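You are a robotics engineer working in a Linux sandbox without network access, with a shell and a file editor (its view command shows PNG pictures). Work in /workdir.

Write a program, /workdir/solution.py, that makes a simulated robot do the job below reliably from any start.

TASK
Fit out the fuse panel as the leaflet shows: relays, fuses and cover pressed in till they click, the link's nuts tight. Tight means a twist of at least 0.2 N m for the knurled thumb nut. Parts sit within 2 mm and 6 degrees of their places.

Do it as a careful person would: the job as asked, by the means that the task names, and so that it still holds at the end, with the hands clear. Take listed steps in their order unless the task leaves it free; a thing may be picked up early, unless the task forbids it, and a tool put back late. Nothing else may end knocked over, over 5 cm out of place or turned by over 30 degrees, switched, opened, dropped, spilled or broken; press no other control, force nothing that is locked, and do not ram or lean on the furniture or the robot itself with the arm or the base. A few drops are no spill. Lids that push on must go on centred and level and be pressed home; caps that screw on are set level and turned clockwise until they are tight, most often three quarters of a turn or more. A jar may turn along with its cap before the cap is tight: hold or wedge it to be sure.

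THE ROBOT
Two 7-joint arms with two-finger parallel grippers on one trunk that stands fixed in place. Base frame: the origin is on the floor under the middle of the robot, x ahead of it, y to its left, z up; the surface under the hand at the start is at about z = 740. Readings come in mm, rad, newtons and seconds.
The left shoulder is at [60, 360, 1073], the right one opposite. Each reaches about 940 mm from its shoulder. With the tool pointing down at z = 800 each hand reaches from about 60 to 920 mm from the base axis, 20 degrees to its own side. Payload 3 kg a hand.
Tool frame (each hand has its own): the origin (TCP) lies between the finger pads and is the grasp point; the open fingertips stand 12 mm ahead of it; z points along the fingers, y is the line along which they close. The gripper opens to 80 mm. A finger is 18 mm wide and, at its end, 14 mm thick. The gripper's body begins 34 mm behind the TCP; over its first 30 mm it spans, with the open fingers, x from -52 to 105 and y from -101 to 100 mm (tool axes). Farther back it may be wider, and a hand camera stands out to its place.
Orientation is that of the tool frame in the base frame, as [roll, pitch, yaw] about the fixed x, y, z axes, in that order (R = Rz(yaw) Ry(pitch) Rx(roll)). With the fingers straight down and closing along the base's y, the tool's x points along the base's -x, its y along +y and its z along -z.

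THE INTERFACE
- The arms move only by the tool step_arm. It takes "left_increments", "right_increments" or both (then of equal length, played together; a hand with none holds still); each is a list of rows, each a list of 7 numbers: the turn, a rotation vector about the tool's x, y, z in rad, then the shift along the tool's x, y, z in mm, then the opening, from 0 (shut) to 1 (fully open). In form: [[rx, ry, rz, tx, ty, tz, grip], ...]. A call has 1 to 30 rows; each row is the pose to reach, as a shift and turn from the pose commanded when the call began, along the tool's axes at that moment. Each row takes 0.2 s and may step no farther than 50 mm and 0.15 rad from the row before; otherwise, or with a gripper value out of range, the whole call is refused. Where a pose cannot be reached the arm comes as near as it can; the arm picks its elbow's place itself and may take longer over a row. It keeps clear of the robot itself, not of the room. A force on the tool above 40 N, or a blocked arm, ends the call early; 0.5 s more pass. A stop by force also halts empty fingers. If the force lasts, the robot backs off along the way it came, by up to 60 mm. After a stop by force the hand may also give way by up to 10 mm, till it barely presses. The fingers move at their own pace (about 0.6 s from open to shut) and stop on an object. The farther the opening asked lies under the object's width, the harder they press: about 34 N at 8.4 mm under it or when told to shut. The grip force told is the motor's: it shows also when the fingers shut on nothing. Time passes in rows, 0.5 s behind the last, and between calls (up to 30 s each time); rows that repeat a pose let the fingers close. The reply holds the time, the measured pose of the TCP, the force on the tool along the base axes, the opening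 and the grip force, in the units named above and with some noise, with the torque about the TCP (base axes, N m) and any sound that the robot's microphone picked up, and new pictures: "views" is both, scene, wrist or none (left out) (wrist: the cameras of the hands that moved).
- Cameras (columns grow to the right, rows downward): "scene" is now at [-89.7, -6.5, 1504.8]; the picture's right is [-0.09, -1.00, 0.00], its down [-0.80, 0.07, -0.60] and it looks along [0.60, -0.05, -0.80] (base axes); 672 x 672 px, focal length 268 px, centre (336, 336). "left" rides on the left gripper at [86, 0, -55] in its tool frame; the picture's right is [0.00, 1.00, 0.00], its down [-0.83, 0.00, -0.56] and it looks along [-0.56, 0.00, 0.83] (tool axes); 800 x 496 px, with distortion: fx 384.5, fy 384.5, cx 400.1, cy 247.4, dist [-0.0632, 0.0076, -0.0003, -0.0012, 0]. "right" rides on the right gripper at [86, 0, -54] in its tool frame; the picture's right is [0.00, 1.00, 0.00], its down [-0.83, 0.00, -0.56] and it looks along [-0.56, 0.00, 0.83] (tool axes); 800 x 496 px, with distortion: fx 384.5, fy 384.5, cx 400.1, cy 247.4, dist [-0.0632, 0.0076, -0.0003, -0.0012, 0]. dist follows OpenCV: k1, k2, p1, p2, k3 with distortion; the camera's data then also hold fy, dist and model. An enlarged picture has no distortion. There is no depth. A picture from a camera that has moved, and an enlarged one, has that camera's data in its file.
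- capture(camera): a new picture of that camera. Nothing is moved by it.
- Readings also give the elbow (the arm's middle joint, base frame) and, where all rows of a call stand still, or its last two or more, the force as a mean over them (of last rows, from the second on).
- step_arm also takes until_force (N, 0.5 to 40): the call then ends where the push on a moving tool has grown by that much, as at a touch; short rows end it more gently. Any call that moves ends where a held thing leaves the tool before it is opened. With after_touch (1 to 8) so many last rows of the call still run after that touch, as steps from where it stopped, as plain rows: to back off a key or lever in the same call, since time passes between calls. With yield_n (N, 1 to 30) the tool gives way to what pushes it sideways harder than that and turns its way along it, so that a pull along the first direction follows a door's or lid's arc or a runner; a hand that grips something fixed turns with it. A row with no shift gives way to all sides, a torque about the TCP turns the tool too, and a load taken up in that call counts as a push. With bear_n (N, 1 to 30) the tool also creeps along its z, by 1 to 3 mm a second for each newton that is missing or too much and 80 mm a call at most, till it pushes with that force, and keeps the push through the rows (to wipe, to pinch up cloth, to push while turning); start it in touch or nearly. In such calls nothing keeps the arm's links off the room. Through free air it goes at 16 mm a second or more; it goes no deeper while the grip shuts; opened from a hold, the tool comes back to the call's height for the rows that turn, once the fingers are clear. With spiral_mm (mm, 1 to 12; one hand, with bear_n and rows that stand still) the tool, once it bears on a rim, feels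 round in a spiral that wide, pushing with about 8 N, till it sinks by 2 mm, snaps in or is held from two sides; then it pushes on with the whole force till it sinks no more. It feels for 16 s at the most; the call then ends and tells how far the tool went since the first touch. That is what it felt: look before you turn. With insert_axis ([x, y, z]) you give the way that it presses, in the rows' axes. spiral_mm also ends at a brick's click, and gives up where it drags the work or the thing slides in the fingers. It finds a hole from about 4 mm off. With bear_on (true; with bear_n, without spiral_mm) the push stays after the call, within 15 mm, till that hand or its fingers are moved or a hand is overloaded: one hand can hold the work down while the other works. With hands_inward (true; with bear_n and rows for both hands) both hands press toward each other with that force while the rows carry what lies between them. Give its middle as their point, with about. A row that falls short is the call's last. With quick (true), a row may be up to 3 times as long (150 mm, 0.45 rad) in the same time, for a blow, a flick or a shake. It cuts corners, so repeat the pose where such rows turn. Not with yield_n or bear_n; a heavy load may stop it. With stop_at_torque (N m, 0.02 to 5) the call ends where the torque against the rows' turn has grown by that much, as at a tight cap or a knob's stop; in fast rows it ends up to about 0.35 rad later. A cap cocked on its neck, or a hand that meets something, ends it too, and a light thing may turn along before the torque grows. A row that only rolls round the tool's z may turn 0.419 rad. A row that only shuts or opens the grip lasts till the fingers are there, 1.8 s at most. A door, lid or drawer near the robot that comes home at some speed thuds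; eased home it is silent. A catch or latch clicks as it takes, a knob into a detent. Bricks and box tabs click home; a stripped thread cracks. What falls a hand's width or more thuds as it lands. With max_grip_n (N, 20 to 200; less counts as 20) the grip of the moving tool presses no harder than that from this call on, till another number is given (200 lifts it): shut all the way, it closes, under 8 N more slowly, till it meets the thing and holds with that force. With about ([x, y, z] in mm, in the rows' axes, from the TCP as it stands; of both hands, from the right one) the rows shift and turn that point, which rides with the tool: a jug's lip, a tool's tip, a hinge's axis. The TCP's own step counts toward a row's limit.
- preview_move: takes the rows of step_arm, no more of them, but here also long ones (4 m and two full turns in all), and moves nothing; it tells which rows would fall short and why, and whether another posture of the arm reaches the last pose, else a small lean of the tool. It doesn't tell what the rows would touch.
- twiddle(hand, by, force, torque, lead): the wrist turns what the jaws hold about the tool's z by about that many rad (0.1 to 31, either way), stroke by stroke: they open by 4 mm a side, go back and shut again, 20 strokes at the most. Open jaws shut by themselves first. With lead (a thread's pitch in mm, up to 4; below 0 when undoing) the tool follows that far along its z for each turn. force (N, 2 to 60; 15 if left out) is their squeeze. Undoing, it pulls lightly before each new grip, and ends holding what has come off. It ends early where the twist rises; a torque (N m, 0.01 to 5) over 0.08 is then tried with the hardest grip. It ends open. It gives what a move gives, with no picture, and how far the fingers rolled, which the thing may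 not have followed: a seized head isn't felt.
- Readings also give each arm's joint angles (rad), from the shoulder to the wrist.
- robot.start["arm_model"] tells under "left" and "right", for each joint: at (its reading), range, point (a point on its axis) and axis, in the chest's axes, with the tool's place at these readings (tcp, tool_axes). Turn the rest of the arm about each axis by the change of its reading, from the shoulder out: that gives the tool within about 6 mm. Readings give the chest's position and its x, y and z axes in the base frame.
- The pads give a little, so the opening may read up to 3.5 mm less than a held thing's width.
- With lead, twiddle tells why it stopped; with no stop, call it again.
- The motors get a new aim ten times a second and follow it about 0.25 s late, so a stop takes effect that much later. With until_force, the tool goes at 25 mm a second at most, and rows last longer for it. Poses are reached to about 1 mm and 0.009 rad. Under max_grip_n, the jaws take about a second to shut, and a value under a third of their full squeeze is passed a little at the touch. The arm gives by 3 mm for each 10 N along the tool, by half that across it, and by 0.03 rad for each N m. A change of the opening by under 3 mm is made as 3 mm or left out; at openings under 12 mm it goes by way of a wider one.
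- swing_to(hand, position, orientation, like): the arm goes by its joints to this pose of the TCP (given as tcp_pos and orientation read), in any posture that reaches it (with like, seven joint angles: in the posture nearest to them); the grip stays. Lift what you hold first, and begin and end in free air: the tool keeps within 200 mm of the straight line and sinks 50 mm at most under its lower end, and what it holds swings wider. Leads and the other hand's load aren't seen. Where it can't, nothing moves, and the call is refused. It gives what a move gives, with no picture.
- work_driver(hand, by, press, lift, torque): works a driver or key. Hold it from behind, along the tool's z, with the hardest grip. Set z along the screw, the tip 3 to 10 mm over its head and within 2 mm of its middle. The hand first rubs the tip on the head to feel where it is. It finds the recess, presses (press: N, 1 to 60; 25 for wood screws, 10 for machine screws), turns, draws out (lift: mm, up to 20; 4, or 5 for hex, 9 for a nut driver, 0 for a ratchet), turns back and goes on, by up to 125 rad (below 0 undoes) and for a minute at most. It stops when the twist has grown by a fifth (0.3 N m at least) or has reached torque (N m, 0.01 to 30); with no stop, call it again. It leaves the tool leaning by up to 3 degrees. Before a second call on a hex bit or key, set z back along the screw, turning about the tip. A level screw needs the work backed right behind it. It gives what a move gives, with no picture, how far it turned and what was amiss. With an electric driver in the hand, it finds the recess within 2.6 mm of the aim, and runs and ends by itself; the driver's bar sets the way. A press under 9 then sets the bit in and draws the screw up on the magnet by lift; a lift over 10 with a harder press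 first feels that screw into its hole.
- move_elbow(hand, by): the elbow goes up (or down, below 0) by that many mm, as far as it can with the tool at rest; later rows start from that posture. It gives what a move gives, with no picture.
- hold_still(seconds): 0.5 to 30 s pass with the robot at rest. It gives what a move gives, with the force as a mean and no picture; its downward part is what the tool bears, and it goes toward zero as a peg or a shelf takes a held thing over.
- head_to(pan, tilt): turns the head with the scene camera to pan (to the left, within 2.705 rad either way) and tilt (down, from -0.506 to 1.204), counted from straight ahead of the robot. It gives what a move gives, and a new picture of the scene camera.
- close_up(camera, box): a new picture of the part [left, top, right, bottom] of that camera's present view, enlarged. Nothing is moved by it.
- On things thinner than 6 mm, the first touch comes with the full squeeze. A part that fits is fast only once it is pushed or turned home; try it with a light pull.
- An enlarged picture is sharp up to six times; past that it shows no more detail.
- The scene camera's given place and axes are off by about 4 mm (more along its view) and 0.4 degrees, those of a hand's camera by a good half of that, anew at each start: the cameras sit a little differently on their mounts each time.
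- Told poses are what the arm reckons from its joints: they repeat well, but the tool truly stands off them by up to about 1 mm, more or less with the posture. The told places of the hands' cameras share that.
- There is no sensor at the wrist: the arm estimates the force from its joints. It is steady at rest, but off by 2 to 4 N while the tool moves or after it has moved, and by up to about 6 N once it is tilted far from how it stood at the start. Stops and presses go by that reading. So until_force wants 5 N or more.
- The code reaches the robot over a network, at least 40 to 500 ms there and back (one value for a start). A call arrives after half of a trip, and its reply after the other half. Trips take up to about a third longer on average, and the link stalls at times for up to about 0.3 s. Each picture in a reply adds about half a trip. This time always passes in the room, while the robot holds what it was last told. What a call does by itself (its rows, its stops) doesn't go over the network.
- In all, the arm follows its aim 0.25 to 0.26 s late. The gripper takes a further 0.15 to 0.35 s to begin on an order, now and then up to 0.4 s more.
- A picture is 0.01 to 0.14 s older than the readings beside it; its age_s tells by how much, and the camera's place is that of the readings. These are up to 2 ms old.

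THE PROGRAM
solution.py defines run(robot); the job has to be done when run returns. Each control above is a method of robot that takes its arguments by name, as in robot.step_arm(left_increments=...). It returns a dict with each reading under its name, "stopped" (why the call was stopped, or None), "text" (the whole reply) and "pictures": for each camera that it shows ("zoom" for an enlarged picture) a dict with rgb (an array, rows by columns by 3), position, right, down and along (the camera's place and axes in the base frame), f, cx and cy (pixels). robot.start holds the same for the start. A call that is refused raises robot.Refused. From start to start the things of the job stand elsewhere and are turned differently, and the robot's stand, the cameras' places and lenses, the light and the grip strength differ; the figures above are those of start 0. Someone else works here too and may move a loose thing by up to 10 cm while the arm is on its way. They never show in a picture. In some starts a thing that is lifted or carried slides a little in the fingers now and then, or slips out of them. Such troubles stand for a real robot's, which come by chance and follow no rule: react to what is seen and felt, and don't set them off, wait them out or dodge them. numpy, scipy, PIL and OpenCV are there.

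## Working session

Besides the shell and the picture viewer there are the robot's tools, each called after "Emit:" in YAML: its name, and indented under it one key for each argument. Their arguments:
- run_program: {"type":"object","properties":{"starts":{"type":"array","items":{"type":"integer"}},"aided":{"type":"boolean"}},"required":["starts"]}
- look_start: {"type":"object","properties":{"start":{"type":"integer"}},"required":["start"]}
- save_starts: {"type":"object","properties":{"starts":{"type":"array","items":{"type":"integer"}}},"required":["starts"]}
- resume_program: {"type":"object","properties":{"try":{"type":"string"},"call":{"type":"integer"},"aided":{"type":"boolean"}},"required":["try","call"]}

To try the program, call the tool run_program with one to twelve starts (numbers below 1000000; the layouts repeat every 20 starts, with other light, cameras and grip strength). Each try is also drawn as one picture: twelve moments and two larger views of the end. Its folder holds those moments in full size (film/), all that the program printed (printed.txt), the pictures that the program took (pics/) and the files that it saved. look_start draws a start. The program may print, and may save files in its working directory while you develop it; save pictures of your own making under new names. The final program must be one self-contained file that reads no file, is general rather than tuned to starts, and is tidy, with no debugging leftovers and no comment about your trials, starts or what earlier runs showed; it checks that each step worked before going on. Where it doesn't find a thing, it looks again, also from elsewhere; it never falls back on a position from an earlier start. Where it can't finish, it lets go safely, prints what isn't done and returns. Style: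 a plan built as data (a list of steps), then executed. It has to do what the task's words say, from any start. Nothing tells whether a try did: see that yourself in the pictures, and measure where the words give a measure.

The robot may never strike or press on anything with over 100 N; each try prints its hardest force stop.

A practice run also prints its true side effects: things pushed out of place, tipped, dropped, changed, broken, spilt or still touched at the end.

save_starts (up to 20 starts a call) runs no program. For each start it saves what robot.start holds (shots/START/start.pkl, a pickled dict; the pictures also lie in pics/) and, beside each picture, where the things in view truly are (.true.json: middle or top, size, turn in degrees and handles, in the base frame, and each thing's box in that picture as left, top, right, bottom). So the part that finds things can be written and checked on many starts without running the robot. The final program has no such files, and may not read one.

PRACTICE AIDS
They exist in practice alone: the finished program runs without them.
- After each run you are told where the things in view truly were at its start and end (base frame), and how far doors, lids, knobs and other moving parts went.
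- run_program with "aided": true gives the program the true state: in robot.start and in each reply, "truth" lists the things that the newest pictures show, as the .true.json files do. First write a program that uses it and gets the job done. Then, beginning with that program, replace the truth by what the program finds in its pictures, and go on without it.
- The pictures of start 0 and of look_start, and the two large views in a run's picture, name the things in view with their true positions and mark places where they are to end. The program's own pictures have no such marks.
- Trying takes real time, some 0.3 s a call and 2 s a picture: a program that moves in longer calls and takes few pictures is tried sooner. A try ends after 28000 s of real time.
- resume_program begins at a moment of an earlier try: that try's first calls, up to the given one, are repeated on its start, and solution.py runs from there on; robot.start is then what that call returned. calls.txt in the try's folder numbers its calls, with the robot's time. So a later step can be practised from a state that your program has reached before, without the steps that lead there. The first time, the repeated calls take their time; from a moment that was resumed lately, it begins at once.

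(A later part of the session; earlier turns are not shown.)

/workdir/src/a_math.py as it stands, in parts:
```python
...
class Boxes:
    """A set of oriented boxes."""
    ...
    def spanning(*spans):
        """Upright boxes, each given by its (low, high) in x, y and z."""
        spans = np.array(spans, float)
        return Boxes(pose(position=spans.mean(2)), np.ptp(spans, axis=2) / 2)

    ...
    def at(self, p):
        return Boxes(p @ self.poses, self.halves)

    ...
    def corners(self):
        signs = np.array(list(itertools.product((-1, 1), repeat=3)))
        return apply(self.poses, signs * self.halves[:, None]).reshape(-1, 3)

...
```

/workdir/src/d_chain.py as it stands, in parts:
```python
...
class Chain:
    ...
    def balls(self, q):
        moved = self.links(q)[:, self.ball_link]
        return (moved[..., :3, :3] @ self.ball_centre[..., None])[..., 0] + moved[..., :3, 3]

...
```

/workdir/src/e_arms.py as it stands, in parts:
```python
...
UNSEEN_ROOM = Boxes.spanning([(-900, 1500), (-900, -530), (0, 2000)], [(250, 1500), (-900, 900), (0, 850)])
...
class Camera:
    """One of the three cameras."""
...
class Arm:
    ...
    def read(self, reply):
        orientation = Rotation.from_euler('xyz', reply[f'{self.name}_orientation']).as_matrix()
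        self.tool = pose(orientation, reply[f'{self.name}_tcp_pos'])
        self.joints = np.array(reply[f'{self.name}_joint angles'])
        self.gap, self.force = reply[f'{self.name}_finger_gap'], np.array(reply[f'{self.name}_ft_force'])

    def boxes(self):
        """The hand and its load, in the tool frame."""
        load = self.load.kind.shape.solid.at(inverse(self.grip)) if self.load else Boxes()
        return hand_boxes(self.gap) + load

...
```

```bash
cd /workdir && cat src/e_arms.py dev_survey.py dbg.py sheet.py truth.py
```

```text
# ---------------------------------------------------------------- moving the arms

class Setback(Exception):
    """Something did not work out; the step is taken up again from what is seen then."""


STAND = Boxes.spanning([(-350, 190), (-520, 520), (0, 745)], [(-140, -40), (-50, 50), (745, 1560)])
UNSEEN_ROOM = Boxes.spanning([(-900, 1500), (-900, -530), (0, 2000)], [(250, 1500), (-900, 900), (0, 850)])
SHUT, WIDE = 0.0, 80.0
OUT_OF_REACH = 1e3


def raised(p, by):
    return shift(z=by) @ p


def backed(tool, by):
    return tool @ shift(z=-by)


class Camera:
    """One of the three cameras."""

    def __init__(self, cell, name):
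        data = cell.robot.start['pictures'][name]
        self.cell, self.name, self.lens = cell, name, Lens()
        self.f, self.centre = data['f'], np.array([data['cx'], data['cy']])
        self.size = np.array(data['rgb'].shape[1::-1])
        self.barrel = data['dist'][0] if 'dist' in data else 0.0
        self.first_pose = told_pose(data)

    def pose(self):
        return self.first_pose

    def close_up(self, points):
        """An enlarged picture that just takes in these points."""
        slant = project(self.pose(), 1.0, 0.0, points)[0].clip(-1.5, 1.5)
        pixels = self.centre + self.f * slant * (1 + self.barrel * (slant ** 2).sum(1, keepdims=True))
        low, high = pixels.min(0).clip(0, self.size), pixels.max(0).clip(0, self.size)
        half = self.size / 2 * np.clip(((high - low) / self.size).max(), 1 / 6, 0.96)
        middle = np.clip((low + high) / 2, half + 1, self.size - half - 1)
        box = np.r_[middle - half, middle + half].round().astype(int).tolist()
        data = self.cell.robot.close_up(camera=self.name, box=box)['pictures']['zoom']
        return Picture(data, self.lens, self.cell.robot_boxes(self))

    def picture_of(self, centre, radius, height=20.0):
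        """A close-up of a round patch of about that height."""
        angles = np.arange(8) * PI / 4
        return self.close_up(centre + np.c_[radius * np.cos(angles), radius * np.sin(angles), [height, -height] * 4])


class HandCamera(Camera):
    def __init__(self, arm):
        super().__init__(arm.cell, arm.name)
        self.arm = arm
        self.mount = inverse(arm.tool) @ self.first_pose

    def pose(self):
        return self.arm.tool @ self.mount

    def tool_in(self, picture):
        return picture.told @ inverse(self.mount)

    def calibrate(self):
        """Learn how the camera really sits, from where it sees the open fingers."""
        arm = self.arm
        marks = finger_marks(arm.gap)
        pictures = [self.picture_of(apply(arm.tool, (0, side * (arm.gap / 2 + 6), 0)), 18, 12) for side in (1, -1)]
        for picture in pictures:
            picture.robot_boxes = Boxes()
        tool = self.tool_in(pictures[0])
        guesses = [tool @ shift(x, y) for x in (-2.5, 0, 2.5) for y in (-2.5, 0, 2.5)]
        best = fit(marks, guesses, pictures, windows=(2, 1.5, 1) + FINE, freedom=(3, 3, 3, 0.005, 0.005, 0.005),
                   slop=0.01)[0]
        if best.support < 0.4:
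            raise Setback(f'the {self.name} camera does not make out its fingers')
        self.lens.error = inverse(pictures[0].told) @ tool @ inverse(best.pose) @ pictures[0].told


class Arm:
    """One arm: its readings, what it holds, and moves that keep clear of everything known."""

    def __init__(self, cell, name):
        start = cell.robot.start
        self.cell, self.name, self.side = cell, name, 1 if name == 'left' else -1
        self.chain = Chain(start['arm_model'][name], pose(np.transpose(start['chest axes']), start['chest position']))
        self.read(start)
        self.opening = self.gap
        self.camera = HandCamera(self)
        self.load = self.grip = self.other = None
        self.parking = shift(420, 335 * self.side, 1030) @ pointing_down()

    def read(self, reply):
        orientation = Rotation.from_euler('xyz', reply[f'{self.name}_orientation']).as_matrix()
        self.tool = pose(orientation, reply[f'{self.name}_tcp_pos'])
        self.joints = np.array(reply[f'{self.name}_joint angles'])
        self.gap, self.force = reply[f'{self.name}_finger_gap'], np.array(reply[f'{self.name}_ft_force'])

    def boxes(self):
        """The hand and its load, in the tool frame."""
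        load = self.load.kind.shape.solid.at(inverse(self.grip)) if self.load else Boxes()
        return hand_boxes(self.gap) + load

    def link_clearance(self, joints, with_other=True):
        """For each posture, how far the links keep from the room, the leaflet and the other arm."""
        balls, radius = self.chain.balls(joints), self.chain.ball_radius
        big = self.cell.furniture()
        if with_other:
            big += self.other.boxes().at(self.other.tool)
        clear = (big.distance(balls) - radius).min(1)
        if with_other:
            theirs = self.other.chain.balls(self.other.joints)[0]
            clear = np.minimum(clear, ball_gaps(balls, theirs, radius))
        return clear

    def clearance(self, joints):
        """For each posture, how far the whole arm and its load keep from everything."""
        tools, other = self.chain.tools(joints), self.other
        things = self.cell.obstacles() + other.boxes().at(other.tool)
        hand = self.boxes()
        theirs = apply(inverse(tools), other.chain.balls(other.joints)[0])
        return np.min([hand.gaps(things, tools, far=25).min(1), self.link_clearance(joints),
                       (hand.distance(theirs) - other.chain.ball_radius).min(1)], axis=0)

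    def postures(self, targets, with_other=False):
        """The best posture for each target, and its cost: low for an easy one with room to spare."""
        joints, usable = self.chain.postures(targets, SWIVELS)
        clear = self.link_clearance(joints.reshape(-1, 7), with_other).reshape(usable.shape)
        cost = (0.3 * np.abs(SWIVELS) + ramp(clear, 60, 0) ** 2 * 2 + ramp(self.chain.slack(joints), 0.45, 0.1) ** 2
                + OUT_OF_REACH * (~usable | (clear < 10)))
        best = np.arange(len(cost)), cost.argmin(1)
        return joints[best], cost[best]

    def way_is_clear(self, a, b):
        clear = self.clearance(np.linspace(a, b, 3 + int(np.abs(a - b).max() / 0.05)))
        return clear.min() > max(1.0, min(20.0, 0.8 * clear[0], 0.8 * clear[-1]))

    def ways_to(self, goal):
        """Series of postures that end at the goal, the shortest first."""
        ends = np.array([self.joints, goal] * 2)
        tools = self.chain.tools(ends)
        middle = blend(pose(position=tools[0, :3, 3]), pose(position=tools[1, :3, 3]), 0.5)[:3, 3]
        aims = np.array([raised(tools[0], 70), raised(tools[1], 70), backed(tools[2], 110), backed(tools[3], 110)])
        beside, reached = self.chain.solve(aims, ends)
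        reached &= self.chain.slack(beside) > 0.05
        homes, cost = self.postures([shift(0.5 * middle[0] + 210, 0.5 * middle[1] + 100 * self.side, 1000)
                                     @ pointing_down(yaw) for yaw in (0, 1.5, -1.5)] + [self.parking], True)
        stages = [beside[::2][reached[::2]], homes[cost < OUT_OF_REACH], beside[1::2][reached[1::2]]]
        ways = [[self.joints] + [q for q in chosen if q is not None] + [goal]
                for chosen in itertools.product(*([None, *stage] for stage in stages))]
        return sorted(ways, key=lambda way: np.linalg.norm(np.diff(way, axis=0), axis=1).sum() + 0.3 * len(way))

    def swing(self, target, joints, tries=2):
        orientation = Rotation.from_matrix(target[:3, :3]).as_euler('xyz')
        try:
            reply = self.cell.call('swing_to', hand=self.name, position=target[:3, 3].tolist(),
                                   orientation=orientation.tolist(), like=joints.tolist())
        except self.cell.robot.Refused as refusal:
            if not tries:
                raise Setback(f'the {self.name} arm cannot swing there: {refusal}')
            halfway = (self.joints + joints) / 2
            self.swing(self.chain.tools(halfway)[0], halfway, tries - 1)
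            return self.swing(target, joints, tries - 1)
        if reply['stopped']:
            raise Setback(f'the {self.name} arm was stopped: {reply["stopped"]}')

    def travel(self, target, joints=None):
        """Go through free air to the target."""
        if joints is None:
            (joints,), (cost,) = self.postures([target], True)
            if cost >= OUT_OF_REACH:
                raise Setback(f'the {self.name} arm has no posture for its next pose')
        checked = {}
        for way in self.ways_to(joints):
            for a, b in zip(way, way[1:]):
                key = a.tobytes() + b.tobytes()
                if key not in checked:
                    checked[key] = self.way_is_clear(a, b)
                if not checked[key]:
                    break
            else:
                for between in way[1:-1]:
                    self.swing(self.chain.tools(between)[0], between)
                return self.swing(target, joints)
        raise Setback(f'the {self.name} arm finds no clear way')

    def park(self):
        if apart(self.tool, self.parking)[0] > 10:
            self.travel(self.parking)

    def play(self, sixes, **options):
        """Run rows, given as shifts and turns of the tool from its present aim."""
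        rows = [[*map(float, six[3:]), *map(float, six[:3]), float(self.opening / WIDE)] for six in sixes]
        return self.cell.call('step_arm', **{f'{self.name}_increments': rows}, **options)

    def glide(self, target, step=25.0, **options):
        """Go straight to the target; True unless something ended the move early."""
        distance, angle = apart(self.tool, target)
        count = int(np.clip(np.ceil(max(distance / step, angle / 0.1)), 1, 30))
        whole = as_six(inverse(self.tool) @ target)
        return not self.play([whole * (k + 1) / count for k in range(count)], **options)['stopped']

    def settle(self, target, within=0.6, tries=3):
        """Correct the small miss that a move leaves."""
        for _ in range(tries):
            miss = target[:3, 3] - self.tool[:3, 3]
            if np.linalg.norm(miss) < within:
                return
            self.glide(shift(*0.7 * miss) @ self.tool)

    def set_fingers(self, opening):
        self.opening = float(np.clip(opening, SHUT, WIDE))
        self.play([np.zeros(6)])

    def bear(self, force, way, rows=8, circle=0.0):
        """Push along `way` with this force; go round in a circle meanwhile, or else give way sideways."""
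        axis = self.tool[:3, :3].T @ way
        if not circle:
            return self.play(np.zeros((rows, 6)), bear_n=force, yield_n=2, insert_axis=axis.tolist())
        across = unit(np.cross(axis, Y))
        angles = np.linspace(0, 3 * PI, rows - 1)[:, None]
        ring = circle * (np.cos(angles) * across + np.sin(angles) * np.cross(axis, across))
        return self.play(np.r_[np.c_[ring, 0 * ring], np.zeros((1, 6))], bear_n=force, insert_axis=axis.tolist())

    def viewpoints(self, centre, distance):
        """Tool poses from which the camera sees the point, with postures and costs."""
        tools = []
        for yaw, (tilt, slant), more in itertools.product(np.arange(12) * PI / 6, VIEW_ANGLES, (1.0, 1.35, 2.0)):
            sight = distance * more * np.array([-np.sin(slant), 0, np.cos(slant)])
            tool = pointing_down(yaw, tilt)
            tools.append(shift(*(centre - apply(tool, self.camera.mount[:3, 3] + sight))) @ tool)
        tools = np.array(tools)
        joints, cost = self.postures(tools, True)
        eyes, things = apply(tools, self.camera.mount[None, :3, 3])[:, 0], self.cell.obstacles()
        cost += 2.5 * (np.linalg.norm(eyes - centre, axis=1) / distance - 1)
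        cost += OUT_OF_REACH * (self.boxes().gaps(things, tools).min(1) < 22)
        cost += 3.0 * np.array([things.hide(centre[None] + 8 * Z, eye)[0] for eye in eyes])
        return tools, joints, cost, unit(eyes - centre)


def ball_gaps(balls, theirs, radius):
    gaps = np.linalg.norm(balls[..., :, None, :] - theirs[..., None, :, :], axis=-1) - radius[:, None] - radius
    return gaps.min((-1, -2))


SWIVELS = (0.0, 0.35, -0.35, 0.75, -0.75)
VIEW_ANGLES = ((0.0, 0.45), (-0.3, 0.5))  # the tool's tilt, and the angle of the line of sight to the tool's axis


import pickle,time
class Cell:
    def __init__(self, robot):
        self.robot=robot; self.truth={}
        self.arms=[Arm(self,'left'),Arm(self,'right')]
        self.arms[0].other,self.arms[1].other=self.arms[::-1]
        self.scene=Camera(self,'scene');self.panel=None
    def call(self,control,**arguments):
        reply=getattr(self.robot,control)(**arguments)
        for arm in self.arms: arm.read(reply)
        return reply
    def robot_boxes(self,camera):
        out=Boxes()
        for arm in self.arms:
            out+=(fingers(arm.gap) if camera is arm.camera else arm.boxes()).at(arm.tool)
        return out
    def furniture(self):
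        if self.panel is None: return STAND+UNSEEN_ROOM
        return STAND+(BENCH+ROOM+Boxes.spanning([(140,350),(-320,180),(0,270)])).at(self.panel)
    def obstacles(self):
        if self.panel is None: return STAND+UNSEEN_ROOM
        return self.furniture()+Boxes.spanning([(-200,200),(-440,440),(0,15)]).at(self.panel)
    def look_round(self,arm,centres,radius,distance,count):
        arm.other.park()
        tools,joints,cost,directions=arm.viewpoints(np.mean(centres,axis=0),distance)
        alike=np.zeros(len(cost));pictures=[]
        for _ in range(count):
            k=np.argmin(cost+4*alike+0.15*np.linalg.norm(joints-arm.joints,axis=1))
            arm.travel(tools[k],joints[k])
            if 0: print(arm.name,tools[k][:3,3].round(),directions[k].round(2),cost[k].round(2),'dq',np.abs(arm.joints-joints[k]).max().round(2))
            pictures+=[arm.camera.picture_of(c,radius) for c in centres]
            alike=np.maximum(alike,ramp(directions@directions[k],0.7,1))
        return pictures
def find_panel(pictures):
    found=places(pictures,'black',PANEL.solid[1:7],shift(z=740),((300,1000),(-500,300)),(17,),yaws=np.arange(-12,13)*0.04,count=3,rim=22)
    print([(round(float(s),2),p[:2,3],round(heading(p),2)) for s,p in found])
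    return raised(found[0][1],-17)
def run(robot):
    cell=Cell(robot);out={}
    rc=robot.close_up
    def spy(**kw):
        r=rc(**kw)
        for t in r.get('truth',[]): cell.truth[(t['name'],tuple(t['centre']))]=t
        return r
    class R:
        def __getattr__(s,k): return spy if k=='close_up' else getattr(robot,k)
    cell.robot=R()
    for arm in cell.arms:
        arm.park()
    for arm in cell.arms:
        ps=[arm.camera.picture_of(apply(arm.tool,(0,side*(arm.gap/2+6),0)),18,12) for side in (1,-1)]
        out['fingers',arm.name]=dict(pictures=ps,gap=arm.gap,mount=arm.camera.mount)
    out['scene0']=[cell.scene.picture_of(np.array([650,-100,750.]),400)]
    cell.panel=find_panel(out['scene0'])
    for t in robot.capture(camera='scene')['truth']: cell.truth[(t['name'],tuple(t['centre']))]=t
    out['panel']=cell.panel
    out['scene']=[cell.scene.picture_of(apply(cell.panel,(0,y,10)),210) for y in (260,0,-260)]
    out['left']=cell.look_round(cell.arms[0],apply(cell.panel,[(-80,245,12),(90,235,12)]),125,270,3)
    out['right']=cell.look_round(cell.arms[1],apply(cell.panel,[(-80,-280,12),(70,-280,12)]),125,270,3)
    out['mid']=cell.look_round(cell.arms[1],apply(cell.panel,[(40,0,12)]),150,260,2)
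    for arm in cell.arms:
        for t in robot.capture(camera=arm.name)['truth']: cell.truth[(t['name'],tuple(t['centre']))]=t
    out['truth']=list(cell.truth.values())
    def plain(x):
        if isinstance(x,Picture): return dict(rgb=x.rgb,told=x.told,f=x.f,centre=x.centre,boxes=(x.robot_boxes.poses,x.robot_boxes.halves))
        if isinstance(x,list): return [plain(y) for y in x]
        if isinstance(x,dict): return {k:plain(v) for k,v in x.items()}
        return x
    pickle.dump(plain(out),open('survey.pkl','wb'))
import pickle,json,glob,time,sys
np.set_printoptions(precision=2,suppress=True,linewidth=170)
def overlay(picture,items,gamma=0.75,screens=Boxes()):
    im=(255*(picture.rgb[...,::-1]/255.)**gamma).astype('u1').copy()
    for k,(shape,p) in enumerate(items):
        line=outline(shape,np.array(p)[None],picture,screens)
        for u in line.pixels: cv2.circle(im,tuple((u*16).round().astype(int)),14,[(0,0,255),(255,0,255),(0,255,0),(255,255,0)][k%4],-1,cv2.LINE_AA,4)
    return im
def sheet(ims,n=2,w=750,name='v/a.png'):
    h=w*5//8 if any(i.shape[0]!=i.shape[1] for i in ims) else w;out=[]
    for im in ims:
        s=min(w/im.shape[1],h/im.shape[0]);im=cv2.resize(im,None,fx=s,fy=s,interpolation=cv2.INTER_AREA);o=np.zeros((h,w,3),'u1');o[:im.shape[0],:im.shape[1]]=im[:h,:w];out.append(o)
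    while len(out)%n: out.append(out[0]*0)
    cv2.imwrite(name,np.vstack([np.hstack(out[i:i+n]) for i in range(0,len(out),n)]))
def label(im,t):
    im=im.copy();cv2.putText(im,str(t),(3,int(im.shape[1]/25)),0,im.shape[1]/700,(0,0,255),max(1,im.shape[1]//400));return im
def unplain(d,lens):
    t=d['told'];return Picture(dict(rgb=d['rgb'],right=t[:3,0],down=t[:3,1],along=t[:3,2],position=t[:3,3],f=d['f'],cx=d['centre'][0],cy=d['centre'][1]),lens,Boxes(*d['boxes']))
import sys,glob,cv2,numpy as np
d=sys.argv[1];f=sorted(glob.glob(glob.glob(f'runs/{d}*')[0]+'/pics/*.png'));f=[x for x in f if '000_' not in x]
if len(sys.argv)>2 and sys.argv[2]!='all':
    want=[]
    for t in sys.argv[2].split(','):
        a=t.split('-');want+=list(range(int(a[0]),int(a[-1])+1))
    f=[x for x in f if int(x.split('/')[-1].split('_')[0]) in want]
n=int(sys.argv[3]) if len(sys.argv)>3 else 3
w=1500//n;h=w*5//8;ims=[]
for x in f:
    im=cv2.imread(x);im=im if im.shape[0]==im.shape[1] else im[::-1,::-1];im=(255*(im/255.)**0.75).astype('u1')
    s=min(w/im.shape[1],h/im.shape[0]);im=cv2.resize(im,None,fx=s,fy=s,interpolation=cv2.INTER_AREA);o=np.zeros((h,w,3),'u1');o[:im.shape[0],:im.shape[1]]=im[:h,:w]
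    cv2.putText(o,x.split('/')[-1][:-4],(3,15),0,0.5,(0,0,255),1);ims.append(o)
while len(ims)%n: ims.append(ims[0]*0)
cv2.imwrite('v/a.png',np.vstack([np.hstack(ims[i:i+n]) for i in range(0,len(ims),n)]))
import json,glob
def truth(k):
    out={}
    L=[]
    for f in sorted(glob.glob(f'/workdir/shots/{k}/pics/*.true.json')):
        for t in json.load(open(f))['things']:
            key=(t['name'],tuple(t['centre']))
            if key not in out: out[key]=t
    return list(out.values())
if __name__=='__main__':
    for k in range(20):
        T=truth(k);p=[t for t in T if t['name']=='fuse panel plate'][0]
        print(k,'panel',p['centre'][:2],p['yaw'],end=' | ')
        for t in T:
            n=t['name']
            if any(w in n for w in('relay','blade','nut','cover','battery link')):
                s=n.split()[0][:3]+n.split()[-1][0].upper()
                print(f"{s}({t['centre'][0]-p['centre'][0]:.0f},{t['centre'][1]-p['centre'][1]:.0f},{t['centre'][2]-740:.0f}|{t['yaw']:.0f},{t['tilt']})",end=' ')
        print()
```

```bash
cd /workdir && python - <<'E'
import re
s=open('dev_survey.py').read()
s=s.replace("self.scene=Camera(self,'scene');self.panel=None","self.scene=Camera(self,'scene');self.panel=None\n        a=self.arms[1];self.wall=min(-530,a.boxes().at(a.tool).corners()[:,1].min()-10,(a.chain.balls(a.joints)[0][:,1]-a.chain.ball_radius).min()-10)")
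s=s.replace("STAND+UNSEEN_ROOM","STAND+Boxes.spanning([(-900, 1500), (-900, self.wall), (0, 2000)], [(250, 1500), (-900, 900), (0, 850)])")
open('dev_survey.py','w').write(s)
E
cat src/a_math.py src/b_shapes.py src/c_vision.py src/d_chain.py src/e_arms.py dev_survey.py > solution.py
```

```text
(no output)
```

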